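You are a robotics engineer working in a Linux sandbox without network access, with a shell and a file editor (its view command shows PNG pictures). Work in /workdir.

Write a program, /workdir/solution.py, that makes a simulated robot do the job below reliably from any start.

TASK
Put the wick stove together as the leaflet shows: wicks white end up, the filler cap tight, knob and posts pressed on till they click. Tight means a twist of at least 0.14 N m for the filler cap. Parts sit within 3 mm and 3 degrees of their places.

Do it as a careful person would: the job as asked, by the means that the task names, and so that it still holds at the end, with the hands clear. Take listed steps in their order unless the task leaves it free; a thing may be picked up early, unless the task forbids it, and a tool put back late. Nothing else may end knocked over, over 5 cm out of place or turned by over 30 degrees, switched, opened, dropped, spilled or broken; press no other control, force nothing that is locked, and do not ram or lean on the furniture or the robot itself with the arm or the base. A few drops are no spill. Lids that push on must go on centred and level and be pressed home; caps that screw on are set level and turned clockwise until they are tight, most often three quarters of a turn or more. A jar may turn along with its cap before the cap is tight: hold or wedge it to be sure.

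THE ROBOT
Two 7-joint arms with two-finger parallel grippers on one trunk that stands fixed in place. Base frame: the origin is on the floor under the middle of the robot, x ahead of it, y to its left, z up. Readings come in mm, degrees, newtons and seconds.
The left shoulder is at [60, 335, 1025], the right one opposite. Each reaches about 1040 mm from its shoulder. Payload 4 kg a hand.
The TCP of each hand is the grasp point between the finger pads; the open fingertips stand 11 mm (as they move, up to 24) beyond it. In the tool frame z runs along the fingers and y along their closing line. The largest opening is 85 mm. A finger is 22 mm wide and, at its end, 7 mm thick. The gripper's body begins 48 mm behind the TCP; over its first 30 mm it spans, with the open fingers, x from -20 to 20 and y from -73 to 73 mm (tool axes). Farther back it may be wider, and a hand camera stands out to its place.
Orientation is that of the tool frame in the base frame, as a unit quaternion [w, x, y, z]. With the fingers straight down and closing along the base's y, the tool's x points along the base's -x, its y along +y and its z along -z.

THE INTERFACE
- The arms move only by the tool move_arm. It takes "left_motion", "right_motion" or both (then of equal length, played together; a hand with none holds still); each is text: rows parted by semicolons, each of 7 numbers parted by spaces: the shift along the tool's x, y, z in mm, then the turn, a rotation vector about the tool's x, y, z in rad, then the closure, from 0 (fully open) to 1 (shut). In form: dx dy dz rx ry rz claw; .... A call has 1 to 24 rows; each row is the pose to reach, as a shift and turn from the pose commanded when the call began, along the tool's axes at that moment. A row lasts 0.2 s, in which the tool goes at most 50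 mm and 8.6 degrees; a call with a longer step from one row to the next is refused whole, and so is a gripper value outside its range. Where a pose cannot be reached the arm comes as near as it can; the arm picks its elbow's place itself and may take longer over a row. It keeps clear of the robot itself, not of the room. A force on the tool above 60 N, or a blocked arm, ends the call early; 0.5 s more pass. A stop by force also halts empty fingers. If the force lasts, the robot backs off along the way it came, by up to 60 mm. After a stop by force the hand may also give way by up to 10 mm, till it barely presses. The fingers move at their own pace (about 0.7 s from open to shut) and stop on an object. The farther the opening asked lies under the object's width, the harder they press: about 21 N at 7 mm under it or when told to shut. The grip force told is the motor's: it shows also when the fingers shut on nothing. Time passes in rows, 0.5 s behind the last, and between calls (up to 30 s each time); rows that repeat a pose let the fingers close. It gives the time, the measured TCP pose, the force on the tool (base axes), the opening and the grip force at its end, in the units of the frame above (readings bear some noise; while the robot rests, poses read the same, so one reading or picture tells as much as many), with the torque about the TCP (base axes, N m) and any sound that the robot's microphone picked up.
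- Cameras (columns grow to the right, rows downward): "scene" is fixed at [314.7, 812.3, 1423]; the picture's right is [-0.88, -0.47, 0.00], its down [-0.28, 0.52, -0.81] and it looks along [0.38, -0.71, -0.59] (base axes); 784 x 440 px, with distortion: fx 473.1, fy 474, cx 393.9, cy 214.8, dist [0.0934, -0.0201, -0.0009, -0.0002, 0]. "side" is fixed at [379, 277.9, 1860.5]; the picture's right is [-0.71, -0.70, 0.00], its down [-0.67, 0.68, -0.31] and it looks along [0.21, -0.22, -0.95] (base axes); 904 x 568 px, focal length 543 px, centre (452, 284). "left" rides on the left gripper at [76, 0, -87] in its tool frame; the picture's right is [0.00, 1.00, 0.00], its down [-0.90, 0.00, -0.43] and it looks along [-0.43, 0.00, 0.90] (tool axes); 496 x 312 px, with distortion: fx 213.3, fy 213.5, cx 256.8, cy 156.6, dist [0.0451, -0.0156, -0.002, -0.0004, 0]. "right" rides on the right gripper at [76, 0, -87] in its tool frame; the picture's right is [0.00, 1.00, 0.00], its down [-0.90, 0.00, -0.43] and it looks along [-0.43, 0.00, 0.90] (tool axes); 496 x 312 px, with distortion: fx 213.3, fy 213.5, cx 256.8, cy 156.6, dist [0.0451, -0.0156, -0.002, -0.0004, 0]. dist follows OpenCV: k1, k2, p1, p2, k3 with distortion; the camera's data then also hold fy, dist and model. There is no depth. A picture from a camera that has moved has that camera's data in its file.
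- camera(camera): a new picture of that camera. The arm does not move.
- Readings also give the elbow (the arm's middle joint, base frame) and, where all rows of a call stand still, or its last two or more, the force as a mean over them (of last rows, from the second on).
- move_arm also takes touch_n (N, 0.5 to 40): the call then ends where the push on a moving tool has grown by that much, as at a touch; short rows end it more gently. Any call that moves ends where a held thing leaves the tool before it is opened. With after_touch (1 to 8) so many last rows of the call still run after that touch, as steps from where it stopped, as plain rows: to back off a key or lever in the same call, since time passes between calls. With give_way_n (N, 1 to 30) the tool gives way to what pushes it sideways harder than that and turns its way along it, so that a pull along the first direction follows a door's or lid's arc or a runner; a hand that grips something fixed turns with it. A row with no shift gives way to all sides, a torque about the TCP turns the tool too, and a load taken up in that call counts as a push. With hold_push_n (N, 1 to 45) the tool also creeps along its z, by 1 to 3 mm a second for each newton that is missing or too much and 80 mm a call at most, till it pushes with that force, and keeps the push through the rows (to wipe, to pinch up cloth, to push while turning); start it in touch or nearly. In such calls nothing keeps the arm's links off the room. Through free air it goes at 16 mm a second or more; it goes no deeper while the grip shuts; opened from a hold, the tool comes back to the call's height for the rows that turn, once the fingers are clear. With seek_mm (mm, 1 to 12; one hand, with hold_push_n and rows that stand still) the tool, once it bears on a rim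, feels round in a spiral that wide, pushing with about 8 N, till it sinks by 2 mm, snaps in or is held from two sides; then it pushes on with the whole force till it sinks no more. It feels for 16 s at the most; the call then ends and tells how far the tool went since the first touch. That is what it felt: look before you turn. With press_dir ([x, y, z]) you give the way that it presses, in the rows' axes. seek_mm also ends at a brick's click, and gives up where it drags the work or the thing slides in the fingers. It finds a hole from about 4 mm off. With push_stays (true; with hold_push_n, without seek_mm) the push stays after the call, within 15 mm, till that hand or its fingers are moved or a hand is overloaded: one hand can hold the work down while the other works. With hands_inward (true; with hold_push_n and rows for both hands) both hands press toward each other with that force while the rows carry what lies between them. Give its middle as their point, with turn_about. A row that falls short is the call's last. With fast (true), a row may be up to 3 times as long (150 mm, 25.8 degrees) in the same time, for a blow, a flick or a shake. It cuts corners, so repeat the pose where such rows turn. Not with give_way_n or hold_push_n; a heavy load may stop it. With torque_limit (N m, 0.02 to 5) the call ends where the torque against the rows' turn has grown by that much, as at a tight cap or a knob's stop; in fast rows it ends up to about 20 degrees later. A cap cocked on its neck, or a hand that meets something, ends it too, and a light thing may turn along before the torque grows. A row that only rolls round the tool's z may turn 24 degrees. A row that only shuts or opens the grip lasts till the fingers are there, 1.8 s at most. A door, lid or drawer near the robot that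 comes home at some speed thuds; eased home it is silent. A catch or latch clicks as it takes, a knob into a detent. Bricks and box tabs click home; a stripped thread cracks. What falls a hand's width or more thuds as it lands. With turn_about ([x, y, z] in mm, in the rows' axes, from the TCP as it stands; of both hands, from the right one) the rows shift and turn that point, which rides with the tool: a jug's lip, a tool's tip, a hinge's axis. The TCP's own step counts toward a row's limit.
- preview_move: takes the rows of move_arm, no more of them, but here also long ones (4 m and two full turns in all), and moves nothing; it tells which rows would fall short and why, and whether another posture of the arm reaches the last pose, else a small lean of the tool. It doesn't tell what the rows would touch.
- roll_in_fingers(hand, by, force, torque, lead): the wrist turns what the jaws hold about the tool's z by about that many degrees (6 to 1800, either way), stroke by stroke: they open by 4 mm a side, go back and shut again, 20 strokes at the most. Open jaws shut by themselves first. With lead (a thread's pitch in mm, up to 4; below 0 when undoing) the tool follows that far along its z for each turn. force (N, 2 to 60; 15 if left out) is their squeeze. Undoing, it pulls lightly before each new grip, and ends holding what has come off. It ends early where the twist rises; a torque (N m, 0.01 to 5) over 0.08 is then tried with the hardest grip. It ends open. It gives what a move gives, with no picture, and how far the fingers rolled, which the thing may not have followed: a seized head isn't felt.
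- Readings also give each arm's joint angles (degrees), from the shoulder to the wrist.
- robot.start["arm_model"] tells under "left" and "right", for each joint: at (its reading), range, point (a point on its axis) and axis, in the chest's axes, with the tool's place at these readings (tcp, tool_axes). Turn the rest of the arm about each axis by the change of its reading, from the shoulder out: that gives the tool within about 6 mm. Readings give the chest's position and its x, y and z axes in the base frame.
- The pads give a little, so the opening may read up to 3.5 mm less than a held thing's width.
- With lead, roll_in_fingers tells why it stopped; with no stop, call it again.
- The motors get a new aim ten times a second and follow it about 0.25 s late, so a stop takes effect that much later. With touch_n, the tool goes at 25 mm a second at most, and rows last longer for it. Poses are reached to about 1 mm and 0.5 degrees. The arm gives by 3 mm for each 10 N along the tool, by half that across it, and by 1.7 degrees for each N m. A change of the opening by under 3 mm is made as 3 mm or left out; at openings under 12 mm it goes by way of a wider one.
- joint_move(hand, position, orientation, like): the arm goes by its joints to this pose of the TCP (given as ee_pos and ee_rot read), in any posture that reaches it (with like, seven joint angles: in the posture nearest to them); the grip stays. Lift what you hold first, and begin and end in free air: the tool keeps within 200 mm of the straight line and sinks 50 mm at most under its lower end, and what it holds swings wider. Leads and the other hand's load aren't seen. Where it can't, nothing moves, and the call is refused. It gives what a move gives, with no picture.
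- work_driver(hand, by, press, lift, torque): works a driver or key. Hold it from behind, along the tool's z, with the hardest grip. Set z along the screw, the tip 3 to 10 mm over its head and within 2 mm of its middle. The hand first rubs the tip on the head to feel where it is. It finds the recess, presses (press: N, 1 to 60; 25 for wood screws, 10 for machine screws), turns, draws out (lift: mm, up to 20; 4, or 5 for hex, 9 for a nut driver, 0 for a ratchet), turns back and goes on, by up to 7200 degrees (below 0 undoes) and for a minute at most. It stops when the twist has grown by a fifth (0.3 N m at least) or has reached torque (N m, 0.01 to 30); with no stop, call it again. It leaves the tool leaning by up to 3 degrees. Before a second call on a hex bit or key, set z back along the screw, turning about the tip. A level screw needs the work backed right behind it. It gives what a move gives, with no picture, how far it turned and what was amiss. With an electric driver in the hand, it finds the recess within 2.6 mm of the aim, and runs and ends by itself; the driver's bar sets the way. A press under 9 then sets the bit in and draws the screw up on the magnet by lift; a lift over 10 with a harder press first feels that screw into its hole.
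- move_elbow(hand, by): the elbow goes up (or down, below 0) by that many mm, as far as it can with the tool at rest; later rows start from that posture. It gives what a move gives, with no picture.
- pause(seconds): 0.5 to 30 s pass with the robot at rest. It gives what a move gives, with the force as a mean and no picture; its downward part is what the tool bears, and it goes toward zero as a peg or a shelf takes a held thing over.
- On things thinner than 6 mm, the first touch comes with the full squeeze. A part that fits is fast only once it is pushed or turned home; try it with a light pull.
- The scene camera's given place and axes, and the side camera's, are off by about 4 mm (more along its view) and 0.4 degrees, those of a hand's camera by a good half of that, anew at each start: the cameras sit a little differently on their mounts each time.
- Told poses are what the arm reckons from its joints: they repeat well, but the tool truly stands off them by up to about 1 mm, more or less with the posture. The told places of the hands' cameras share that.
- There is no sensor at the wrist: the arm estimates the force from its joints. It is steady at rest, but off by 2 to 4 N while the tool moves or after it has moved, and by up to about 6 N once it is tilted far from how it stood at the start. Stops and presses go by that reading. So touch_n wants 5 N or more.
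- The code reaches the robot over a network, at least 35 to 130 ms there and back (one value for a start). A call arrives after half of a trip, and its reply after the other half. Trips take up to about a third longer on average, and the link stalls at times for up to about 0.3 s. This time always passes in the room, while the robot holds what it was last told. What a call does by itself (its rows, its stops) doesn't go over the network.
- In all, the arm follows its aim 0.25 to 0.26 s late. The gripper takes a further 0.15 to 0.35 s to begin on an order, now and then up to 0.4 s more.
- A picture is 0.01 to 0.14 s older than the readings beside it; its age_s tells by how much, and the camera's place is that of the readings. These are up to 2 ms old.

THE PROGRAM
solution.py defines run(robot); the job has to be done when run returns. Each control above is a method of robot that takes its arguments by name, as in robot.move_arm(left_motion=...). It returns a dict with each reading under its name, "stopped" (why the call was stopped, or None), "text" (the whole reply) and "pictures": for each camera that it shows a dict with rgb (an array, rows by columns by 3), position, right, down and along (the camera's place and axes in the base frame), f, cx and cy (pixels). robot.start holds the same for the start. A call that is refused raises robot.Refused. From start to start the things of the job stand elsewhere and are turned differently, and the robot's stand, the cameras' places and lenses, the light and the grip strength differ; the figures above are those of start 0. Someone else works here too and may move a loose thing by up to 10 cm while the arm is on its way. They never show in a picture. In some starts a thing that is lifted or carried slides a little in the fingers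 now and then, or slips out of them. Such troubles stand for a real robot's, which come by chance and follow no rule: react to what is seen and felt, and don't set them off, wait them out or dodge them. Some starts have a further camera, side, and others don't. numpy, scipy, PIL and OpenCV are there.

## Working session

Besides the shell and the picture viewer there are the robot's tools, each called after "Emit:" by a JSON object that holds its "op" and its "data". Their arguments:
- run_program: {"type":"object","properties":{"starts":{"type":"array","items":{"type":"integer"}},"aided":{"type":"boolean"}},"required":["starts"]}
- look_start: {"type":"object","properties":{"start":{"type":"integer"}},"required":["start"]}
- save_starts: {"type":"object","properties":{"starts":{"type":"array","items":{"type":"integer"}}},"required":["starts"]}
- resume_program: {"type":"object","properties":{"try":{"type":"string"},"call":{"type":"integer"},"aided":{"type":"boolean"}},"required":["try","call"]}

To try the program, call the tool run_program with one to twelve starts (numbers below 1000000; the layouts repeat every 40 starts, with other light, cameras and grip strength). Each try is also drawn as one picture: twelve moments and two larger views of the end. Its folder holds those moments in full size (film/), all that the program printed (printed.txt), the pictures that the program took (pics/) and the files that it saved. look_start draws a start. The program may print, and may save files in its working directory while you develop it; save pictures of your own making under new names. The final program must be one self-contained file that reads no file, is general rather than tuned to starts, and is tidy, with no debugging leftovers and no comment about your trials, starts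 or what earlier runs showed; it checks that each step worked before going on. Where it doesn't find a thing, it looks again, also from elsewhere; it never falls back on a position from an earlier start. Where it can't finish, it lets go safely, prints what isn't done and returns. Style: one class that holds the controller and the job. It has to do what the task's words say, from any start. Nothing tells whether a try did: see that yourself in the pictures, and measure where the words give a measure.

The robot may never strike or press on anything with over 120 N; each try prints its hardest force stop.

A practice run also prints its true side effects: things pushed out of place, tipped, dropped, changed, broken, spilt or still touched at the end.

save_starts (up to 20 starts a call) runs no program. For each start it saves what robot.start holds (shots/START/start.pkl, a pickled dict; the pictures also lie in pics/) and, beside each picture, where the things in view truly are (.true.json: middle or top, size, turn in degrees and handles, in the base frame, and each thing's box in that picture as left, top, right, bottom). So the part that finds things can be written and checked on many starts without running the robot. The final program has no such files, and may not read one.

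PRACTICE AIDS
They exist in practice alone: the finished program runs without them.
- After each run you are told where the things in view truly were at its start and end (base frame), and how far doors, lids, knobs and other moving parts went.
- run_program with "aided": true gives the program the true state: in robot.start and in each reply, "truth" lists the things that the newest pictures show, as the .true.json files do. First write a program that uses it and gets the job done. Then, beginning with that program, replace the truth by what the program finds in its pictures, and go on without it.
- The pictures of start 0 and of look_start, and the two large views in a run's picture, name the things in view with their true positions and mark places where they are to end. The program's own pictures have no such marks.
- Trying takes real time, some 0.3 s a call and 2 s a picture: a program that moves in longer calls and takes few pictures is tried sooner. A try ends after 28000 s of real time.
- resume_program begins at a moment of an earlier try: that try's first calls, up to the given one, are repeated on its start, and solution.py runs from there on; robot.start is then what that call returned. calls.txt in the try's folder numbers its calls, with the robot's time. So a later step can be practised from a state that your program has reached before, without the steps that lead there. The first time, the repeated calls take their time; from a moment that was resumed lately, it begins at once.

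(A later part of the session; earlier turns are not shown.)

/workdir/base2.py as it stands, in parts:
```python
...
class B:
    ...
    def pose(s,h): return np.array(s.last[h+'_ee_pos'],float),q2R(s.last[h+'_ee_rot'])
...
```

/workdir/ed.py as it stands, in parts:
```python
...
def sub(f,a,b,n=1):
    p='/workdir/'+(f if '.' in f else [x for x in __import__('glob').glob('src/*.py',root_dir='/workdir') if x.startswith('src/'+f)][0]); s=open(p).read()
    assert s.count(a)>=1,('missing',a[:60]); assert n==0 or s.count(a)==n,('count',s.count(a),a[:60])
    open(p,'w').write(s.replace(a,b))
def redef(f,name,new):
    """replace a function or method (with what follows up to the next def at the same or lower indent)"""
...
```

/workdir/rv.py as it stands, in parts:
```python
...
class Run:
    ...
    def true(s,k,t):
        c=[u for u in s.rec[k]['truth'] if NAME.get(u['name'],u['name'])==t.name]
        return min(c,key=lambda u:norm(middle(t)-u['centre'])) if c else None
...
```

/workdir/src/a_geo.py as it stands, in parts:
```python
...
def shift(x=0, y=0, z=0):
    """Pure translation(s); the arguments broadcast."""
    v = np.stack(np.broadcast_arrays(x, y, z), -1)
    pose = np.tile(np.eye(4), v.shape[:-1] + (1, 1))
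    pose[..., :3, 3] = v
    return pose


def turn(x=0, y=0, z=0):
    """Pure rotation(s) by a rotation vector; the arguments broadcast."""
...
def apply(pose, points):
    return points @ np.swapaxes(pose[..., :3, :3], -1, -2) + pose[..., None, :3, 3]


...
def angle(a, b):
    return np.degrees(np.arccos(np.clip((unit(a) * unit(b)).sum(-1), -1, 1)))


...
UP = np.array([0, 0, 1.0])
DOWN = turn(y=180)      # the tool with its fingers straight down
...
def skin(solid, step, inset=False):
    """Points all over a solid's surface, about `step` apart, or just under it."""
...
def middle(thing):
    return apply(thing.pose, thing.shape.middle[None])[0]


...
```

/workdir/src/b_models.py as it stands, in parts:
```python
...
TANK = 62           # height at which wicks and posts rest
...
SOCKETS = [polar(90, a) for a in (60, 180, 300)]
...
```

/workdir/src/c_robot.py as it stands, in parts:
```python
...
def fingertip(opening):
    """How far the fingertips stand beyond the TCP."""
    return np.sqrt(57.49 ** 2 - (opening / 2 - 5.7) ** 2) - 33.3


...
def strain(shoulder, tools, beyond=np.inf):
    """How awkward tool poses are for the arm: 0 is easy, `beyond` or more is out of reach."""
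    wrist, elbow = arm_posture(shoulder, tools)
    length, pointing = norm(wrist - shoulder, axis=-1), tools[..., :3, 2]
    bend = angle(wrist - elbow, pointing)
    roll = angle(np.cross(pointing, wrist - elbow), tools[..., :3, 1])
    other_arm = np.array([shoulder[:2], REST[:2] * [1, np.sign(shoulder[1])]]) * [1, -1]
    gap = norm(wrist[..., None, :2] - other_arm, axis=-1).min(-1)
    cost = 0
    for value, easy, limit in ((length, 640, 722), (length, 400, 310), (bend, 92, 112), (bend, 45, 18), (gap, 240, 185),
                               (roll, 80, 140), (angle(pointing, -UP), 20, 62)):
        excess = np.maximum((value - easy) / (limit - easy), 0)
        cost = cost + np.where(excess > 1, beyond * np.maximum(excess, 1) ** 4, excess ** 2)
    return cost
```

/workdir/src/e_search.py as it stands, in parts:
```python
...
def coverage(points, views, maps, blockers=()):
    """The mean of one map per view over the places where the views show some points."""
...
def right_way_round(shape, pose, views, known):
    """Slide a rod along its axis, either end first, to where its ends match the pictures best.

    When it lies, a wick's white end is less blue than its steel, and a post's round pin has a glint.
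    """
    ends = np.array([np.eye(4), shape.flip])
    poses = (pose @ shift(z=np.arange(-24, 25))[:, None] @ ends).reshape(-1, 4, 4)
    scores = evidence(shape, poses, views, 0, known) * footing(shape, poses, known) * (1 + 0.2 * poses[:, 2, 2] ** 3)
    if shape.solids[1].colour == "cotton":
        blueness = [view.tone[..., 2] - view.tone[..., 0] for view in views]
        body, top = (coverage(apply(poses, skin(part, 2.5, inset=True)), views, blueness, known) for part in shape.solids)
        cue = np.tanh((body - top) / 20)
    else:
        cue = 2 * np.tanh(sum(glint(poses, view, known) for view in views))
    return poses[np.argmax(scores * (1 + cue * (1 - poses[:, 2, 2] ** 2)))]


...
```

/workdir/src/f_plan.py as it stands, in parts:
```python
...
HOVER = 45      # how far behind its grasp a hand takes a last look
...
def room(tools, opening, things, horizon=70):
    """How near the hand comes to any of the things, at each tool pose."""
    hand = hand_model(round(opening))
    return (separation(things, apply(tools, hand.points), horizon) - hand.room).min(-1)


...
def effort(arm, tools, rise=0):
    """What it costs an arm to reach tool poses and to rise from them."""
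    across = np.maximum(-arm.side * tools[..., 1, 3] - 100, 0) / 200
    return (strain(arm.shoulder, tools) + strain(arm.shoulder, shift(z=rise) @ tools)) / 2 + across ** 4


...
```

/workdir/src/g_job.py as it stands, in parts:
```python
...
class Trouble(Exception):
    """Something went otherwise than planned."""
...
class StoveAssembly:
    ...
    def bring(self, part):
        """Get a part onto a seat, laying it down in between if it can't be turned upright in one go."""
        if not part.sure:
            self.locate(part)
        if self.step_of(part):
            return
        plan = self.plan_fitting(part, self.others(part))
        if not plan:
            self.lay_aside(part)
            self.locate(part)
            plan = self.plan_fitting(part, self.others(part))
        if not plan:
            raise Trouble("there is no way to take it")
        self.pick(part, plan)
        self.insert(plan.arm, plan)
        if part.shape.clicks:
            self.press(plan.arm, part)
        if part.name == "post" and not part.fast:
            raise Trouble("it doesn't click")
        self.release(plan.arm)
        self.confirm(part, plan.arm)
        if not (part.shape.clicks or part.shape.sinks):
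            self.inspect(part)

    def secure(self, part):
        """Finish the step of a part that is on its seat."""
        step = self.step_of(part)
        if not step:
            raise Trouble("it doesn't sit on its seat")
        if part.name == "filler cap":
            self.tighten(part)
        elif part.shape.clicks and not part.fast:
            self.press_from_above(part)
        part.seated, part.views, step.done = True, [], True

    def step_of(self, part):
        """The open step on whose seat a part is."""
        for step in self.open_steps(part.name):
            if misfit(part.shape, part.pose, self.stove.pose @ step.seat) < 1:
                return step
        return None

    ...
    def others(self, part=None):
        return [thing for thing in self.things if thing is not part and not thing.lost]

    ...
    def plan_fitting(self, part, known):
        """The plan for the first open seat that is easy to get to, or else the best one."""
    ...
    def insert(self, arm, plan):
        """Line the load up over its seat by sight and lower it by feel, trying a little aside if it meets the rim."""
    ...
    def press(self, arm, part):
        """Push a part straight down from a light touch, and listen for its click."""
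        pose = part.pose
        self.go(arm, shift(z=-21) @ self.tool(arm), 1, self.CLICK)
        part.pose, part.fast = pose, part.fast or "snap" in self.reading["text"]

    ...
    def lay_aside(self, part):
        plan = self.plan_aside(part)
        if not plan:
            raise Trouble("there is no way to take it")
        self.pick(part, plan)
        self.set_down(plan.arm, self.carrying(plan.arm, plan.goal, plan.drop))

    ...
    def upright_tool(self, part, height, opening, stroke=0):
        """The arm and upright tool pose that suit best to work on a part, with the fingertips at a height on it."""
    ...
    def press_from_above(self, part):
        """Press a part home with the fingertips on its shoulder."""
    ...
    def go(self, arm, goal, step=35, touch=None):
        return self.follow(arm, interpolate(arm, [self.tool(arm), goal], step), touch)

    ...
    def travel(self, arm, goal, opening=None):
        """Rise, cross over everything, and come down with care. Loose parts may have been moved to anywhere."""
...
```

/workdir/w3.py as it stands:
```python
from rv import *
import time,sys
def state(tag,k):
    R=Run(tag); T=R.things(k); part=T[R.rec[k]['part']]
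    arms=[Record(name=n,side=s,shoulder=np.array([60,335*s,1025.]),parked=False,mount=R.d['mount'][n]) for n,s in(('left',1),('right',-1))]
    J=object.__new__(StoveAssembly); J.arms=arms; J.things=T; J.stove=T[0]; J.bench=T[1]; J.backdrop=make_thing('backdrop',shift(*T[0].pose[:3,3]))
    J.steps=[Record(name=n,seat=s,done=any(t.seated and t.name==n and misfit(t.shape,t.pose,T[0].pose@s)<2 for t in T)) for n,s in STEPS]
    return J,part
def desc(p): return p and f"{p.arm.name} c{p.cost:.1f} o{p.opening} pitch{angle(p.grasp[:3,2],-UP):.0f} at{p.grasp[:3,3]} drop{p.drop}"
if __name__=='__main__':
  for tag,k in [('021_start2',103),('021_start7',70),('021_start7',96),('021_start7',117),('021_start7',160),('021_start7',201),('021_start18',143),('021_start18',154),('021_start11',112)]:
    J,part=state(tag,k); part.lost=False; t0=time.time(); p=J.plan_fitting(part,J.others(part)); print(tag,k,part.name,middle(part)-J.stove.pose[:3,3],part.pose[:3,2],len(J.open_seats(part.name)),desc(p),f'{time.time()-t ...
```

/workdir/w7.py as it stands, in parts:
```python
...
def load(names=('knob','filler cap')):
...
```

```bash
cd /workdir; cat > a2.py <<'E'
from w3 import *
J,part=state('030_start93',134); part.lost=False
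print(J.stove.pose[:3,3],[(t.name,(middle(t)-J.stove.pose[:3,3]).round().tolist(),t.seated,t.lost) for t in J.things if t.name=='post'])
part.pose=J.stove.pose@shift(*SOCKETS[2],TANK)
opening=6; height=158
centre = shift(*apply(part.pose, height * UP[None])[0])
tools = centre @ turn(z=np.arange(0, 360, 15)) @ DOWN @ shift(z=-fingertip(opening))
print(room(tools,opening+10,J.others(part)))
for t in J.others(part): print(t.name,room(tools,opening+10,[t]).max(), room(tools,opening+10,[t]).min())
for arm in J.arms: print(effort(arm,tools,HOVER))
E
python a2.py
```

```text
[664.25  30.02 742.62] [('post', [44.0, -79.0, 144.0], False, False), ('post', [46.0, 78.0, 143.0], True, False), ('post', [-90.0, 0.0, 143.0], True, False)]
[12.43 13.49 15.09 13.47 12.42 12.53 13.78 16.   16.   16.   13.75 12.52 12.43 13.49 15.09 13.47 12.42 12.53 13.78 16.   16.   16.   13.75 12.52]
stove 16.0 16.0
bench 16.0 16.0
counter 16.0 16.0
pot 16.0 16.0
wick rack 16.0 16.0
heat shield 16.0 12.42418018273815
pan support 16.0 16.0
outer chimney 16.0 16.0
inner chimney 16.0 16.0
flame spreader 16.0 16.0
filler cap 16.0 16.0
knob 16.0 16.0
post block 16.0 16.0
post 16.0 16.0
post 16.0 16.0
[inf inf inf inf inf inf inf inf inf inf inf inf inf inf inf inf inf inf inf inf inf inf inf inf]
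[inf inf inf inf inf inf inf inf inf inf inf inf inf inf inf inf inf inf inf inf inf inf inf inf]
```

```bash
cd /workdir; grep -B6 "press_from_above" runs/0[12][0-9]_*/log.txt runs/030*/log.txt | grep -v "030_start93" | grep "press\|confirm\|locate" | cut -c1-150 | head -50; grep -h "press False" runs/02*/log.txt | wc -l;  grep -h "press True" runs/02*/log.txt | wc -l
```

```text
runs/017_start1/log.txt-64/17   press False F[-4.1, -5.6, 16.4]
runs/017_start1/log.txt:67/17 TROUBLE secure>press_from_above it doesn't click {'search': 0.55, 'ev': 0.35, 'h': np.float64(1.5)}
runs/017_start1/log.txt-92/25   press False F[-5.3, -3.5, 15.4]
runs/017_start1/log.txt:95/25 TROUBLE secure>press_from_above it doesn't click {'search': 0.53, 'ev': 0.51, 'h': np.float64(1.5)}
runs/017_start1/log.txt-120/33   press False F[-6.0, -2.2, 17.8]
runs/017_start1/log.txt:123/33 TROUBLE secure>press_from_above it doesn't click {'search': 0.54, 'ev': 0.51, 'h': np.float64(1.5)}
runs/017_start1/log.txt-148/41   press False F[-6.0, -6.2, 15.6]
runs/017_start1/log.txt:151/41 TROUBLE secure>press_from_above it doesn't click {'search': 0.53, 'ev': 0.5, 'h': np.float64(1.5)}
runs/017_start1/log.txt-176/49   press False F[-4.2, -5.8, 16.3]
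runs/017_start1/log.txt:179/49 TROUBLE secure>press_from_above it doesn't click {'search': 0.53, 'ev': 0.51, 'h': np.float64(1.5)}
runs/017_start1/log.txt-204/57   press True F[-5.6, -5.2, 22.3]
runs/017_start1/log.txt:205/57 TROUBLE secure>press_from_above the arm didn't get there {'search': 0.53, 'ev': 0.51, 'h': np.float64(1.5)}
runs/022_start24/log.txt-50/15  press False F[-6.7, 5.6, 20.3]
runs/022_start24/log.txt-54/16  confirm ev0.36 misfit0.30 err[-0.1  0.9 -0.9] T0/0
runs/022_start24/log.txt-61/16   press True F[-2.1, 1.6, 3.3]
runs/022_start24/log.txt:64/16  press_from_above done
runs/026_start54/log.txt-62/17  press False F[-1.2, 0.1, 4.4]
runs/026_start54/log.txt-65/18  confirm ev0.48 misfit0.50 err[-0.1  0.5 -0.4] T0/0
runs/026_start54/log.txt-71/18   press True F[0.2, 0.0, 1.7]
runs/026_start54/log.txt:74/18  press_from_above done
runs/027_start57/log.txt-642/163  press False F[-1.1, 0.2, 18.2]
runs/027_start57/log.txt-646/164  confirm ev0.24 misfit0.29 err[-7.4 20.8  3.1] T0/162
runs/027_start57/log.txt-652/164   press False F[1.2, -0.1, 1.5]
runs/027_start57/log.txt:655/164 TROUBLE secure>press_from_above it doesn't click {'ev': 0.24, 's': 0.55}
runs/029_start130/log.txt-689/179  press False F[0.5, -5.9, 24.7]
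runs/029_start130/log.txt-693/180  confirm ev0.38 misfit0.37 err[1.1 0.5 1.1] T1/180
runs/029_start130/log.txt-699/180   press False F[1.0, -1.3, 25.0]
runs/029_start130/log.txt:702/180 TROUBLE secure>press_from_above it doesn't click {'ev': 0.38, 's': 0.5}
runs/029_start130/log.txt-706/182  locate post [ 44.7 -78.4 143.7] T0 {'ev': 0.29, 's': 0.5} err[-0.3 -0.1  0.7] T0/180
runs/029_start130/log.txt-711/182   press False F[0.3, -2.0, 0.9]
runs/029_start130/log.txt:714/182 TROUBLE secure>press_from_above it doesn't click {'ev': 0.29, 's': 0.5}
runs/029_start130/log.txt-939/222  press False F[-1.4, -2.8, 1.5]
runs/029_start130/log.txt-942/223  confirm ev0.24 misfit0.16 err[-112.2   84.2    3.7] T0/161
runs/029_start130/log.txt-949/223   press False F[0.0, -1.3, 25.9]
runs/029_start130/log.txt:950/223 TROUBLE secure>press_from_above the arm didn't get there {'ev': 0.24, 's': 0.59}
runs/029_start130/log.txt-979/228  press False F[0.7, -2.2, 0.5]
runs/029_start130/log.txt-982/229  confirm ev0.17 misfit0.68 err[-112.7   82.7    4.3] T1/161
runs/029_start130/log.txt-989/229   press False F[1.0, -1.5, 1.1]
runs/029_start130/log.txt:992/229 TROUBLE secure>press_from_above it doesn't click {'ev': 0.17, 's': 0.59}
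runs/029_start130/log.txt-1040/244  press False F[0.3, -3.0, 0.6]
runs/029_start130/log.txt-1043/245  confirm ev0.2 misfit0.33 err[-111.8   84.4    3.5] T1/161
runs/029_start130/log.txt-1050/245   press False F[-0.4, -1.4, 24.6]
runs/029_start130/log.txt:1053/245 TROUBLE secure>press_from_above it doesn't click {'ev': 0.2, 's': 0.48}
runs/029_start130/log.txt-1057/247  locate post [-92.1  -0.6 144.1] T1 {'ev': 0.3, 's': 0.48} err[-114.2   84.8    4. ] T1/161
runs/029_start130/log.txt-1062/247   press False F[-0.7, -1.6, 25.5]
runs/029_start130/log.txt:1063/247 TROUBLE secure>press_from_above the arm didn't get there {'ev': 0.3, 's': 0.48}
26
268
```

```bash
cd /workdir; cp -r src /tmp/src_030; cat > /tmp/e1.py <<'E'
from ed import *
sub('g_', '''        if self.step_of(part):
            return
        plan = self.plan_fitting(part, self.others(part))
''', '''        in_place = self.step_of(part)
        if in_place and (part.fast or part.name != "post"):
            return
        plan = self.plan_fitting(part, self.others(part))
''')
sub('g_', '''        if not plan:
            self.lay_aside(part)
''', '''        if not (plan or in_place):
            self.lay_aside(part)
''')
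sub('g_', '''        self.insert(plan.arm, plan)
        if part.shape.clicks:
''', '''        if not in_place:
            self.insert(plan.arm, plan)
        if part.shape.clicks:
''')
sub('g_', '''        elif part.shape.clicks and not part.fast:
''', '''        elif part.name == "knob" and not part.fast:
''')
redef('g_', 'press_from_above', '''    def press_from_above(self, knob):
        """Press the knob home with the tips of the shut fingers."""
        arm, tool = self.upright_tool(knob, knob.shape.clicks + 3, 0)
        self.travel(arm, shift(z=HOVER) @ tool, 0)
        self.go(arm, tool, 4, self.TOUCH)
        self.go(arm, shift(z=-9) @ tool, 1.3, self.TOUCH)
        self.press(arm, knob)
        self.go(arm, shift(z=HOVER) @ tool)
        if not knob.fast:
            raise Trouble("it doesn't click")
''')
sub('e_', '''        body, top = (coverage(apply(poses, skin(part, 2.5, inset=True)), views, blueness, known) for part in shape.solids)
        cue = np.tanh((body - top) / 20)
''', '''        body, end = (coverage(apply(poses, skin(s, 2.5, inset=True)), views, blueness, known) for s in shape.solids)
        cue = np.tanh((body - end) / 20)
''')
sub('c_', '''    for value, easy, limit in ((length, 640, 722), (length, 400, 310), (bend, 92, 112), (bend, 45, 18), (gap, 240, 185),
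                               (roll, 80, 140), (angle(pointing, -UP), 20, 62)):
''', '''    for value, easy, limit in ((length, 640, 722), (length, 400, 310), (bend, 92, 112), (bend, 45, 18),
                               (roll, 80, 140), (gap, 240, 185), (angle(pointing, -UP), 20, 62)):
''')
E
python /tmp/e1.py 2>&1 || (cp /tmp/e1.py . && python e1.py); cat ed.py; awk 'length>120{print FILENAME": "FNR}' src/*; cat build.sh; sed -n '/def bring/,/def step_of/p;/def press_from_above/,/def tighten/p' src/g_job.py
```

```text
"""helpers to edit the sources"""
import re
def sub(f,a,b,n=1):
    p='/workdir/'+(f if '.' in f else [x for x in __import__('glob').glob('src/*.py',root_dir='/workdir') if x.startswith('src/'+f)][0]); s=open(p).read()
    assert s.count(a)>=1,('missing',a[:60]); assert n==0 or s.count(a)==n,('count',s.count(a),a[:60])
    open(p,'w').write(s.replace(a,b))
def redef(f,name,new):
    """replace a function or method (with what follows up to the next def at the same or lower indent)"""
    p='/workdir/'+[x for x in __import__('glob').glob('src/*.py',root_dir='/workdir') if x.startswith('src/'+f)][0]; s=open(p).read()
    m=re.search(r'^( *)(@[\w()=]+\n *)?def '+name+r'\(',s,re.M); ind=len(m.group(1)); lines=s[m.start():].split('\n'); k=2 if m.group(2) else 1
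    while k<len(lines) and (not lines[k].strip() or len(lines[k])-len(lines[k].lstrip())>ind): k+=1
    while not lines[k-1].strip(): k-=1
    old='\n'.join(lines[:k]); rest=s[m.start()+len(old):]
    if not new: rest=rest.lstrip('\n')
    open(p,'w').write(s[:m.start()]+new.strip('\n')+rest)
#!/bin/sh
cd /workdir
if [ "$1" = final ]; then cat src/*.py > solution.py; elif [ "$1" = drop ]; then cat src/*.py h_dev.py h_drop.py > solution.py; else cat src/*.py h_dev.py > solution.py; fi
python -c "import ast;ast.parse(open('solution.py').read())" && wc -l solution.py
    def bring(self, part):
        """Get a part onto a seat, laying it down in between if it can't be turned upright in one go."""
        if not part.sure:
            self.locate(part)
        in_place = self.step_of(part)
        if in_place and (part.fast or part.name != "post"):
            return
        plan = self.plan_fitting(part, self.others(part))
        if not (plan or in_place):
            self.lay_aside(part)
            self.locate(part)
            plan = self.plan_fitting(part, self.others(part))
        if not plan:
            raise Trouble("there is no way to take it")
        self.pick(part, plan)
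        if not in_place:
            self.insert(plan.arm, plan)
        if part.shape.clicks:
            self.press(plan.arm, part)
        if part.name == "post" and not part.fast:
            raise Trouble("it doesn't click")
        self.release(plan.arm)
        self.confirm(part, plan.arm)
        if not (part.shape.clicks or part.shape.sinks):
            self.inspect(part)

    def secure(self, part):
        """Finish the step of a part that is on its seat."""
        step = self.step_of(part)
        if not step:
            raise Trouble("it doesn't sit on its seat")
        if part.name == "filler cap":
            self.tighten(part)
        elif part.name == "knob" and not part.fast:
            self.press_from_above(part)
        part.seated, part.views, step.done = True, [], True

    def step_of(self, part):
    def press_from_above(self, knob):
        """Press the knob home with the tips of the shut fingers."""
        arm, tool = self.upright_tool(knob, knob.shape.clicks + 3, 0)
        self.travel(arm, shift(z=HOVER) @ tool, 0)
        self.go(arm, tool, 4, self.TOUCH)
        self.go(arm, shift(z=-9) @ tool, 1.3, self.TOUCH)
        self.press(arm, knob)
        self.go(arm, shift(z=HOVER) @ tool)
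        if not knob.fast:
            raise Trouble("it doesn't click")

    def tighten(self, cap):
```

```bash
cd /workdir; ./build.sh
```

```text
1844 solution.py
```

Emit:
{"op": "run_program", "data": {"starts": [147,148,149,150,151,152,153,154], "aided": true}}

```text
start 147: the program ran to its end; ended at 1490 s after 679 calls; force stops 0; side effects: none; picture: runs/031_start147/film.png
truly, at the start (base frame, mm): stove wick middle [534.0, 270.0, 774.0], turned -90.0 degrees; stove wick middle [534.0, 234.0, 774.0], turned -90.0 degrees; stove wick middle [534.0, 198.0, 774.0], turned -90.0 degrees; stove wick middle [534.0, 162.0, 774.0], turned -90.0 degrees; stove wick middle [574.0, 270.0, 774.0], turned -90.0 degrees; stove wick middle [574.0, 234.0, 774.0], turned -90.0 degrees; stove wick middle [574.0, 198.0, 774.0], turned -90.0 degrees; stove wick middle [574.0, 162.0, 774.0], turned -90.0 degrees; inner chimney middle [570.0, -518.0, 758.0], turned -1.0 degrees; outer chimney middle [784.0, -220.0, 787.0], turned -90.0 degrees; heat shield middle [752.0, -402.0, 794.0], turned -3.0 degrees; flame spreader middle [526.0, -233.0, 755.0], turned 167.0 degrees; pan support middle [744.0, 290.0, 752.0], turned 78.0 degrees; filler cap middle [502.0, 378.0, 750.0], turned 42.0 degrees; wick knob middle [543.0, 120.0, 750.0], turned 124.0 degrees; support post middle [654.0, -330.0, 824.0], turned -90.0 degrees
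truly, at the end (base frame, mm): stove wick middle [680.0, -34.0, 836.0], turned -31.0 degrees; stove wick middle [750.0, -5.0, 836.0], turned -161.0 degrees; inner chimney middle [715.0, -20.0, 891.0], turned 127.0 degrees; outer chimney middle [715.0, -19.0, 894.0], turned -54.0 degrees; heat shield middle [715.0, -20.0, 901.0], turned 4.0 degrees; flame spreader middle [715.0, -20.0, 940.0], turned -101.0 degrees; pan support middle [715.0, -19.0, 969.0], turned 30.0 degrees; filler cap middle [667.0, 64.0, 834.0], turned -43.0 degrees; wick knob middle [666.0, -102.0, 839.0], turned -159.0 degrees; support post middle [760.0, 58.0, 887.0], turned -4.0 degrees; support post middle [624.0, -19.0, 887.0], turned -34.0 degrees; support post middle [759.0, -98.0, 887.0], turned -4.0 degrees; dish brush middle [100.0, -698.0, 930.0], turned 180.0 degrees
knob: the fingers missed it.
The stove is put together.

start 148: the program ran to its end; ended at 1367 s after 626 calls; force stops 0; side effects: none; picture: runs/031_start148/film.png
truly, at the start (base frame, mm): stove wick middle [384.0, 370.0, 774.0], turned -90.0 degrees; stove wick middle [384.0, 334.0, 774.0], turned -90.0 degrees; stove wick middle [384.0, 298.0, 774.0], turned -90.0 degrees; stove wick middle [384.0, 262.0, 774.0], turned -90.0 degrees; stove wick middle [424.0, 370.0, 774.0], turned -90.0 degrees; stove wick middle [424.0, 334.0, 774.0], turned -90.0 degrees; stove wick middle [424.0, 298.0, 774.0], turned -90.0 degrees; stove wick middle [424.0, 262.0, 774.0], turned -90.0 degrees; inner chimney middle [460.0, -103.0, 784.0], turned -163.0 degrees; outer chimney middle [603.0, -108.0, 787.0], turned -177.0 degrees; heat shield middle [597.0, -320.0, 794.0], turned 80.0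 degrees; flame spreader middle [427.0, -226.0, 755.0], turned -163.0 degrees; pan support middle [579.0, 416.0, 752.0], turned -74.0 degrees; filler cap middle [379.0, 453.0, 750.0], turned 15.0 degrees; wick knob middle [461.0, -361.0, 744.0], turned 134.0 degrees; support post middle [504.0, -230.0, 824.0], turned -90.0 degrees
truly, at the end (base frame, mm): stove wick middle [599.0, 66.0, 836.0], turned 142.0 degrees; stove wick middle [550.0, 45.0, 836.0], turned -42.0 degrees; stove wick middle [529.0, 94.0, 836.0], turned -147.0 degrees; stove wick middle [578.0, 116.0, 836.0], turned -164.0 degrees; stove wick middle [579.0, 45.0, 836.0], turned -155.0 degrees; stove wick middle [529.0, 65.0, 836.0], turned -164.0 degrees; stove wick middle [550.0, 115.0, 836.0], turned -113.0 degrees; stove wick middle [599.0, 95.0, 836.0], turned 52.0 degrees; inner chimney middle [564.0, 81.0, 891.0], turned 148.0 degrees; outer chimney middle [565.0, 80.0, 894.0], turned -111.0 degrees; heat shield middle [564.0, 80.0, 901.0], turned 177.0 degrees; flame spreader middle [565.0, 81.0, 940.0], turned -118.0 degrees; pan support middle [565.0, 80.0, 969.0], turned -90.0 degrees; filler cap middle [516.0, 163.0, 834.0], turned -120.0 degrees; wick knob middle [516.0, -3.0, 839.0], turned -105.0 degrees; support post middle [609.0, 158.0, 887.0], turned -132.0 degrees
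The stove is put together.

start 149: the program ran to its end; ended at 1447 s after 658 calls; force stops 0; side effects: none; picture: runs/031_start149/film.png
truly, at the start (base frame, mm): stove wick middle [434.0, 270.0, 774.0], turned -90.0 degrees; stove wick middle [434.0, 234.0, 774.0], turned -90.0 degrees; stove wick middle [434.0, 198.0, 774.0], turned -90.0 degrees; stove wick middle [434.0, 162.0, 774.0], turned -90.0 degrees; stove wick middle [474.0, 270.0, 774.0], turned -90.0 degrees; stove wick middle [474.0, 234.0, 774.0], turned -90.0 degrees; stove wick middle [474.0, 198.0, 774.0], turned -90.0 degrees; stove wick middle [474.0, 162.0, 774.0], turned -90.0 degrees; inner chimney middle [481.0, -424.0, 784.0], turned -65.0 degrees; outer chimney middle [684.0, -220.0, 787.0], turned -90.0 degrees; heat shield middle [669.0, -365.0, 794.0], turned -90.0 degrees; flame spreader middle [567.0, -229.0, 755.0], turned -120.0 degrees; pan support middle [650.0, 298.0, 752.0], turned 98.0 degrees; filler cap middle [468.0, 433.0, 738.0], turned -27.0 degrees; wick knob middle [462.0, -72.0, 750.0], turned 105.0 degrees; support post middle [554.0, -330.0, 824.0], turned -90.0 degrees
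truly, at the end (base frame, mm): stove wick middle [650.0, -34.0, 836.0], turned -134.0 degrees; stove wick middle [599.0, -55.0, 836.0], turned -146.0 degrees; stove wick middle [579.0, -5.0, 836.0], turned -179.0 degrees; stove wick middle [629.0, 15.0, 836.0], turned -127.0 degrees; stove wick middle [629.0, -55.0, 836.0], turned -70.0 degrees; stove wick middle [579.0, -34.0, 836.0], turned -104.0 degrees; stove wick middle [600.0, 15.0, 836.0], turned 155.0 degrees; stove wick middle [650.0, -5.0, 836.0], turned -154.0 degrees; inner chimney middle [615.0, -20.0, 891.0], turned -14.0 degrees; outer chimney middle [615.0, -19.0, 894.0], turned -55.0 degrees; heat shield middle [615.0, -20.0, 901.0], turned -106.0 degrees; flame spreader middle [615.0, -20.0, 940.0], turned -108.0 degrees; pan support middle [615.0, -20.0, 969.0], turned 30.0 degrees; filler cap middle [566.0, 63.0, 834.0], turned 166.0 degrees; wick knob middle [566.0, -103.0, 839.0], turned 123.0 degrees; support post middle [659.0, 58.0, 887.0], turned 31.0 degrees
filler cap: it is no longer in its place.
The stove is put together.

start 150: the program ran to its end; ended at 1382 s after 632 calls; force stops 0; side effects: none; picture: runs/031_start150/film.png
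truly, at the start (base frame, mm): stove wick middle [484.0, 270.0, 774.0], turned -90.0 degrees; stove wick middle [484.0, 234.0, 774.0], turned -90.0 degrees; stove wick middle [484.0, 198.0, 774.0], turned -90.0 degrees; stove wick middle [484.0, 162.0, 774.0], turned -90.0 degrees; stove wick middle [524.0, 270.0, 774.0], turned -90.0 degrees; stove wick middle [524.0, 234.0, 774.0], turned -90.0 degrees; stove wick middle [524.0, 198.0, 774.0], turned -90.0 degrees; stove wick middle [524.0, 162.0, 774.0], turned -90.0 degrees; inner chimney middle [531.0, -438.0, 784.0], turned -112.0 degrees; outer chimney middle [679.0, -227.0, 787.0], turned -98.0 degrees; heat shield middle [719.0, -365.0, 794.0], turned -90.0 degrees; flame spreader middle [486.0, -170.0, 755.0], turned 44.0 degrees; pan support middle [677.0, 232.0, 752.0], turned -93.0 degrees; filler cap middle [516.0, 426.0, 738.0], turned -8.0 degrees; wick knob middle [428.0, -320.0, 745.0], turned -97.0 degrees; support post middle [604.0, -330.0, 824.0], turned -90.0 degrees
truly, at the end (base frame, mm): stove wick middle [700.0, -35.0, 836.0], turned -66.0 degrees; stove wick middle [629.0, -35.0, 836.0], turned -79.0 degrees; inner chimney middle [664.0, -20.0, 891.0], turned -138.0 degrees; outer chimney middle [665.0, -20.0, 894.0], turned -69.0 degrees; heat shield middle [663.0, -20.0, 901.0], turned -34.0 degrees; flame spreader middle [664.0, -19.0, 940.0], turned -16.0 degrees; pan support middle [665.0, -19.0, 969.0], turned -90.0 degrees; filler cap middle [616.0, 63.0, 834.0], turned -165.0 degrees; wick knob middle [616.0, -103.0, 839.0], turned 147.0 degrees; support post middle [709.0, 58.0, 887.0], turned 87.0 degrees; support post middle [574.0, -20.0, 887.0], turned -33.0 degrees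; support post middle [709.0, -98.0, 887.0], turned -18.0 degrees
The stove is put together.

start 151: the program ran to its end; ended at 1376 s after 630 calls; force stops 0; side effects: none; picture: runs/031_start151/film.png
truly, at the start (base frame, mm): stove wick middle [434.0, 370.0, 774.0], turned -90.0 degrees; stove wick middle [434.0, 334.0, 774.0], turned -90.0 degrees; stove wick middle [434.0, 298.0, 774.0], turned -90.0 degrees; stove wick middle [434.0, 262.0, 774.0], turned -90.0 degrees; stove wick middle [474.0, 370.0, 774.0], turned -90.0 degrees; stove wick middle [474.0, 334.0, 774.0], turned -90.0 degrees; stove wick middle [474.0, 298.0, 774.0], turned -90.0 degrees; stove wick middle [474.0, 262.0, 774.0], turned -90.0 degrees; inner chimney middle [499.0, -86.0, 784.0], turned 180.0 degrees; outer chimney middle [684.0, -120.0, 787.0], turned -90.0 degrees; heat shield middle [669.0, -265.0, 794.0], turned -90.0 degrees; flame spreader middle [479.0, -295.0, 755.0], turned 3.0 degrees; pan support middle [634.0, 339.0, 752.0], turned 6.0 degrees; filler cap middle [443.0, 525.0, 744.0], turned -137.0 degrees; wick knob middle [504.0, -173.0, 750.0], turned -145.0 degrees; support post middle [554.0, -230.0, 824.0], turned -90.0 degrees
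truly, at the end (base frame, mm): inner chimney middle [615.0, 79.0, 891.0], turned 165.0 degrees; outer chimney middle [614.0, 81.0, 894.0], turned -36.0 degrees; heat shield middle [614.0, 80.0, 901.0], turned -100.0 degrees; flame spreader middle [614.0, 80.0, 940.0], turned 95.0 degrees; pan support middle [615.0, 80.0, 969.0], turned -90.0 degrees; filler cap middle [566.0, 163.0, 834.0], turned 52.0 degrees; wick knob middle [566.0, -3.0, 839.0], turned 167.0 degrees; support post middle [659.0, 158.0, 887.0], turned -138.0 degrees; support post middle [524.0, 80.0, 887.0], turned -33.0 degrees; support post middle [659.0, 2.0, 887.0], turned 73.0 degrees
wick: it can't be seen on its seat.
wick: it can't be seen on its seat.
wick: it can't be seen on its seat.
The stove is put together.

start 152: the program ran to its end; ended at 1413 s after 658 calls; force stops 0; side effects: none; picture: runs/031_start152/film.png
truly, at the start (base frame, mm): stove wick middle [534.0, 370.0, 774.0], turned -90.0 degrees; stove wick middle [534.0, 334.0, 774.0], turned -90.0 degrees; stove wick middle [534.0, 298.0, 774.0], turned -90.0 degrees; stove wick middle [534.0, 262.0, 774.0], turned -90.0 degrees; stove wick middle [574.0, 370.0, 774.0], turned -90.0 degrees; stove wick middle [574.0, 334.0, 774.0], turned -90.0 degrees; stove wick middle [574.0, 298.0, 774.0], turned -90.0 degrees; stove wick middle [574.0, 262.0, 774.0], turned -90.0 degrees; inner chimney middle [539.0, 130.0, 784.0], turned -166.0 degrees; outer chimney middle [784.0, -159.0, 787.0], turned 176.0 degrees; heat shield middle [751.0, -333.0, 794.0], turned 92.0 degrees; flame spreader middle [650.0, -115.0, 755.0], turned 133.0 degrees; pan support middle [704.0, 326.0, 752.0],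 turned 86.0 degrees; filler cap middle [590.0, 507.0, 750.0], turned -99.0 degrees; wick knob middle [567.0, -255.0, 750.0], turned -130.0 degrees; support post middle [654.0, -230.0, 824.0], turned -90.0 degrees
truly, at the end (base frame, mm): stove wick middle [750.0, 66.0, 836.0], turned 159.0 degrees; stove wick middle [700.0, 45.0, 836.0], turned -34.0 degrees; stove wick middle [680.0, 95.0, 836.0], turned 7.0 degrees; stove wick middle [729.0, 45.0, 836.0], turned 160.0 degrees; stove wick middle [680.0, 66.0, 836.0], turned -23.0 degrees; stove wick middle [699.0, 115.0, 836.0], turned -39.0 degrees; stove wick middle [749.0, 95.0, 836.0], turned -139.0 degrees; inner chimney middle [715.0, 80.0, 891.0], turned -97.0 degrees; outer chimney middle [714.0, 80.0, 894.0], turned 162.0 degrees; heat shield middle [715.0, 80.0, 901.0], turned 170.0 degrees; flame spreader middle [715.0, 79.0, 940.0], turned 157.0 degrees; pan support middle [715.0, 80.0, 969.0], turned 30.0 degrees; filler cap middle [666.0, 163.0, 834.0], turned -76.0 degrees; wick knob middle [667.0, -3.0, 839.0], turned -157.0 degrees; support post middle [759.0, 158.0, 887.0], turned -154.0 degrees; support post middle [624.0, 80.0, 887.0], turned -34.0 degrees
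pan support: it is no longer in its place.
The stove is put together.

start 153: the program ran to its end; ended at 1445 s after 654 calls; force stops 0; side effects: none; picture: runs/031_start153/film.png
truly, at the start (base frame, mm): stove wick middle [484.0, 220.0, 774.0], turned -90.0 degrees; stove wick middle [484.0, 184.0, 774.0], turned -90.0 degrees; stove wick middle [484.0, 148.0, 774.0], turned -90.0 degrees; stove wick middle [484.0, 112.0, 774.0], turned -90.0 degrees; stove wick middle [524.0, 220.0, 774.0], turned -90.0 degrees; stove wick middle [524.0, 184.0, 774.0], turned -90.0 degrees; stove wick middle [524.0, 148.0, 774.0], turned -90.0 degrees; stove wick middle [524.0, 112.0, 774.0], turned -90.0 degrees; inner chimney middle [485.0, -130.0, 784.0], turned -179.0 degrees; outer chimney middle [778.0, -275.0, 787.0], turned 175.0 degrees; heat shield middle [711.0, -435.0, 794.0], turned 172.0 degrees; flame spreader middle [528.0, -513.0, 751.0], turned 100.0 degrees; pan support middle [688.0, 255.0, 752.0], turned 2.0 degrees; filler cap middle [499.0, 370.0, 745.0], turned 163.0 degrees; wick knob middle [496.0, -72.0, 750.0], turned 158.0 degrees; support post middle [604.0, -380.0, 824.0], turned -90.0 degrees
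truly, at the end (base frame, mm): stove wick middle [629.0, -84.0, 836.0], turned -105.0 degrees; stove wick middle [700.0, -55.0, 836.0], turned -147.0 degrees; inner chimney middle [665.0, -70.0, 891.0], turned 92.0 degrees; outer chimney middle [665.0, -70.0, 894.0], turned -160.0 degrees; heat shield middle [664.0, -69.0, 901.0], turned -109.0 degrees; flame spreader middle [665.0, -69.0, 940.0], turned -142.0 degrees; pan support middle [665.0, -70.0, 969.0], turned 30.0 degrees; filler cap middle [616.0, 13.0, 834.0], turned -36.0 degrees; wick knob middle [616.0, -153.0, 839.0], turned -43.0 degrees; support post middle [709.0, 8.0, 887.0], turned -11.0 degrees; support post middle [574.0, -70.0, 887.0], turned -11.0 degrees; support post middle [709.0, -148.0, 887.0], turned 4.0 degrees
flame spreader: it slipped out of the fingers.
The stove is put together.

start 154: the program ran to its end; ended at 1420 s after 632 calls; force stops 0; side effects: none; picture: runs/031_start154/film.png
truly, at the start (base frame, mm): stove wick middle [434.0, 420.0, 774.0], turned -90.0 degrees; stove wick middle [434.0, 384.0, 774.0], turned -90.0 degrees; stove wick middle [434.0, 348.0, 774.0], turned -90.0 degrees; stove wick middle [434.0, 312.0, 774.0], turned -90.0 degrees; stove wick middle [474.0, 420.0, 774.0], turned -90.0 degrees; stove wick middle [474.0, 384.0, 774.0], turned -90.0 degrees; stove wick middle [474.0, 348.0, 774.0], turned -90.0 degrees; stove wick middle [474.0, 312.0, 774.0], turned -90.0 degrees; inner chimney middle [500.0, -93.0, 784.0], turned -65.0 degrees; outer chimney middle [608.0, -82.0, 787.0], turned -86.0 degrees; heat shield middle [643.0, -224.0, 794.0], turned -94.0 degrees; flame spreader middle [450.0, -250.0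, 755.0], turned 167.0 degrees; pan support middle [649.0, 431.0, 752.0], turned -111.0 degrees; filler cap middle [459.0, 572.0, 744.0], turned 171.0 degrees; wick knob middle [440.0, 248.0, 750.0], turned 92.0 degrees; support post middle [554.0, -180.0, 824.0], turned -90.0 degrees
truly, at the end (base frame, mm): stove wick middle [650.0, 115.0, 836.0], turned -49.0 degrees; stove wick middle [600.0, 95.0, 836.0], turned -120.0 degrees; stove wick middle [579.0, 144.0, 836.0], turned -152.0 degrees; stove wick middle [629.0, 165.0, 836.0], turned 177.0 degrees; stove wick middle [629.0, 95.0, 836.0], turned -155.0 degrees; stove wick middle [579.0, 116.0, 836.0], turned -123.0 degrees; stove wick middle [600.0, 165.0, 836.0], turned 97.0 degrees; stove wick middle [649.0, 145.0, 836.0], turned 95.0 degrees; inner chimney middle [615.0, 130.0, 891.0], turned 169.0 degrees; outer chimney middle [614.0, 131.0, 894.0], turned -70.0 degrees; heat shield middle [615.0, 129.0, 901.0], turned -136.0 degrees; flame spreader middle [615.0, 129.0, 940.0], turned 171.0 degrees; pan support middle [614.0, 131.0, 969.0], turned 151.0 degrees; filler cap middle [566.0, 213.0, 834.0], turned 1.0 degrees; wick knob middle [566.0, 47.0, 839.0], turned -45.0 degrees; support post middle [659.0, 208.0, 887.0], turned 24.0 degrees
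The stove is put together.
```

```bash
cd /workdir; grep -h END runs/031*/log.txt; grep -B6 -A4 "TROUBLE" runs/031_start151/log.txt | cut -c1-150; grep -B4 -A6 "TROUBLE" runs/031_start147/log.txt | cut -c1-150; grep -h "confirm" runs/031_start151/log.txt | cut -c1-80
```

```text
679/161 END t1489.6 real1228 cpu244 mem358
626/148 END t1366.5 real1157 cpu207 mem362
658/161 END t1446.8 real1277 cpu259 mem359
632/148 END t1381.9 real1180 cpu202 mem359
630/148 END t1376.1 real1177 cpu208 mem362
658/159 END t1413.0 real1169 cpu228 mem356
654/159 END t1445.1 real1222 cpu228 mem364
632/148 END t1419.6 real1205 cpu202 mem363
177/30 locate wick rack [-160.6  236.5   32. ] T0 {'ev': 0.21, 's': 0.3} 
197/38  plan_fitting wick left c1.6 w7.6/23.6 pitch0 at[-0.   0.  74.7] drop10
205/39  pick ev0.55 moved[-0.3 -0.2 -0.8] w8.0 f24.8 err[-0.3  0.  -0.1] T0/0
210/40    sight hold[ 0.8 -0.2  0.8]r[ 0.2  0.2 -0. ] err[-0.3 -0.1  0. ] T1/1
213/41   register [-0.7 -0.1 -0.3]r[-0.1 -0.   0.2] err[ 0.2 -0.4 -0.2] T0/0
216/41    tap False z71.6 F[0.9, -0.8, -0.7]
219/42 TROUBLE bring>confirm it can't be seen on its seat {'ev': 0.11, 's': 0.3}
223/44   find_in_holes True {'ev': 0.03, 's': 0.3}
223/44  locate wick [35.  14.4 93.8] T0 {'ev': 0.03, 's': 0.3} err[0.5 0.1 0.5] T0/0
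223/44  plan_fitting wick left c1.2 w7.6/23.6 pitch0 at[ 0.  -0.  74.7] drop10
229/45  pick ev0.53 moved[-0.4  0.  -0.8] w8.0 f24.7 err[-0.4  0.1 -0.1] T0/0
233/46    sight hold[-0.5 -0.1  0.7]r[ 0.1 -0.9 -0. ] err[ 0.2  0.4 -0.3] T1/0
236/47   register [-0.3  0.2 -0.6]r[-0.1 -0.   0.2] err[-0.3  0.7 -0.7] T0/1
239/47    tap False z71.7 F[0.8, -1.3, 2.0]
242/48 TROUBLE bring>confirm it can't be seen on its seat {'ev': 0.12, 's': 0.3}
246/50   find_in_holes True {'ev': 0.03, 's': 0.3}
246/50  locate wick [14.5 35.  93.6] T0 {'ev': 0.03, 's': 0.3} err[-0.  -0.3  0.3] T0/0
246/50  plan_fitting wick left c1.1 w7.6/23.6 pitch0 at[ 0.   0.  70.2] drop18
252/51  pick ev0.46 moved[-0.3 -0.  -0.7] w7.7 f25.0 err[-0.3  0.1  0. ] T0/0
--
320/68  inspect {'ev': 0.46, 's': 0.3}
320/68  plan_fitting wick left c1.2 w7.6/23.6 pitch0 at[ 0.  -0.  74.7] drop10
326/69  pick ev0.46 moved[-0.2  0.4 -0.9] w7.7 f25.2 err[-0.3  0.3 -0.2] T1/0
331/70    sight hold[0.1 0.  0.7]r[-0.  -0.3  0. ] err[-0.5 -0.1 -1.1] T0/1
334/71   register [-0.4 -0.3 -0.5]r[-0.1  0.   0.1] err[ 0.   0.8 -1.2] T0/1
337/71    tap False z71.6 F[-1.0, 1.8, 1.2]
340/72 TROUBLE bring>confirm it can't be seen on its seat {'ev': 0.1, 's': 0.3}
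344/74   find_in_holes True {'ev': 0.05, 's': 0.3}
344/74  locate wick [-15.  -35.3  93.7] T1 {'ev': 0.05, 's': 0.3} err[ 0.5 -0.6  0.4] T1/0
344/74  plan_fitting wick left c1.3 w7.6/23.6 pitch15 at[-4.9 -1.3 74. ] drop10
350/75  pick ev0.32 moved[ 0.   0.3 -0.6] w7.7 f25.2 err[-0.1  0.3  0.2] T0/0
26/10 take_stock S[714.  -20.3 741.9] yaw0.0  cpu84
42/14  locate knob [-171.2  140.2    8.7] T0 {'ev': 0, 's': 0.71} err[-0.1 -0.1  0.5] T0/0 cpu10
42/14  plan_fitting knob right c1.5 w26/42 pitch0 at[ 0.  -0.  25.7] drop0
53/15 TROUBLE bring>pick the fingers missed it {'ev': 0.47, 's': 0.71}
89/27  locate knob [-190.    50.9    8.5] T0 {'ev': 0.47, 's': 0.85} err[ 0.  -0.3  0.4] T0/0 cpu48
89/27  plan_fitting knob right c1.1 w26/42 pitch0 at[-0.   0.  29.2] drop0
96/28  pick ev0.56 moved[-0.   0.1 -0.3] w25.6 f41.0 err[ 0.  -0.3  0. ] T0/0
100/29    sight hold[-0.5 -0.   0. ]r[ 0.  -0.8 -0. ] err[-0.2 -0.7 -0.7] T1/0
103/30   register [-0.6 -0.4 -0. ]r[ 0.  -0.   0.1] err[ 0.1 -0.1 -1. ] T0/1
105/30    tap True z88.9 F[1.4, -2.3, 2.0]
64/18  confirm ev0.47 misfit0.19 err[ 0.2 -0.3 -0.3] T0/0
102/26  confirm ev0.2 misfit0.13 err[ 0.8 -0.2  0.2] T0/0
169/28   confirm ev0.21 misfit0.17 err[0.9 0.2 0.3] T0/0
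219/42 TROUBLE bring>confirm it can't be seen on its seat {'ev': 0.11, 's': 0.3}
242/48 TROUBLE bring>confirm it can't be seen on its seat {'ev': 0.12, 's': 0.3}
266/54  confirm ev0.17 misfit0.03 err[ 1.1 -0.   0.7] T0/0
290/60  confirm ev0.17 misfit0.07 err[0.4 0.2 0.7] T0/0
315/66  confirm ev0.21 misfit0.07 err[ 0.3 -0.9  0.6] T0/0
340/72 TROUBLE bring>confirm it can't be seen on its seat {'ev': 0.1, 's': 0.3}
364/78  confirm ev0.23 misfit0.08 err[ 0.1 -0.6  0.7] T0/0
388/84  confirm ev0.18 misfit0.09 err[ 0.6 -0.2  0.6] T0/0
416/92  confirm ev0.27 misfit0.49 err[ 0.8  0.9 -0.5] T0/0
449/100  confirm ev0.29 misfit0.35 err[ 0.4 -0.3  0.3] T0/0
476/108  confirm ev0.17 misfit0.54 err[ 0.7  0.9 -0.4] T0/0
505/116  confirm ev0.2 misfit0.51 err[ 0.4 -1.1 -0.4] T1/0
556/132  confirm ev0.14 misfit0.11 err[ 0.7 -0.5 -0.4] T0/0
578/136  confirm ev0.22 misfit0.29 err[-134.7  -78.9   -0.3] T1/0
601/140  confirm ev0.32 misfit0.22 err[   0.3 -156.7   -0.8] T1/0
624/146  confirm ev0.29 misfit0.10 err[-0.6 -0.6  0.6] T0/0
```

```bash
cd /workdir; python - <<'E'
import glob,json,collections
C=collections.Counter(); n=set()
for f in glob.glob('shots/*/**/*.true.json',recursive=True):
    t=json.load(open(f)); t=t['things'] if isinstance(t,dict) else t; n.add(int(f.split('/')[1])%40)
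    for u in t:
        if u['name'] in('stove wick','support post'): C[u['name'],u.get('tilt')]+=1
print(len(n),C)
E
```

```text
40 Counter({('stove wick', 0): 1280, ('support post', 0): 160})
```

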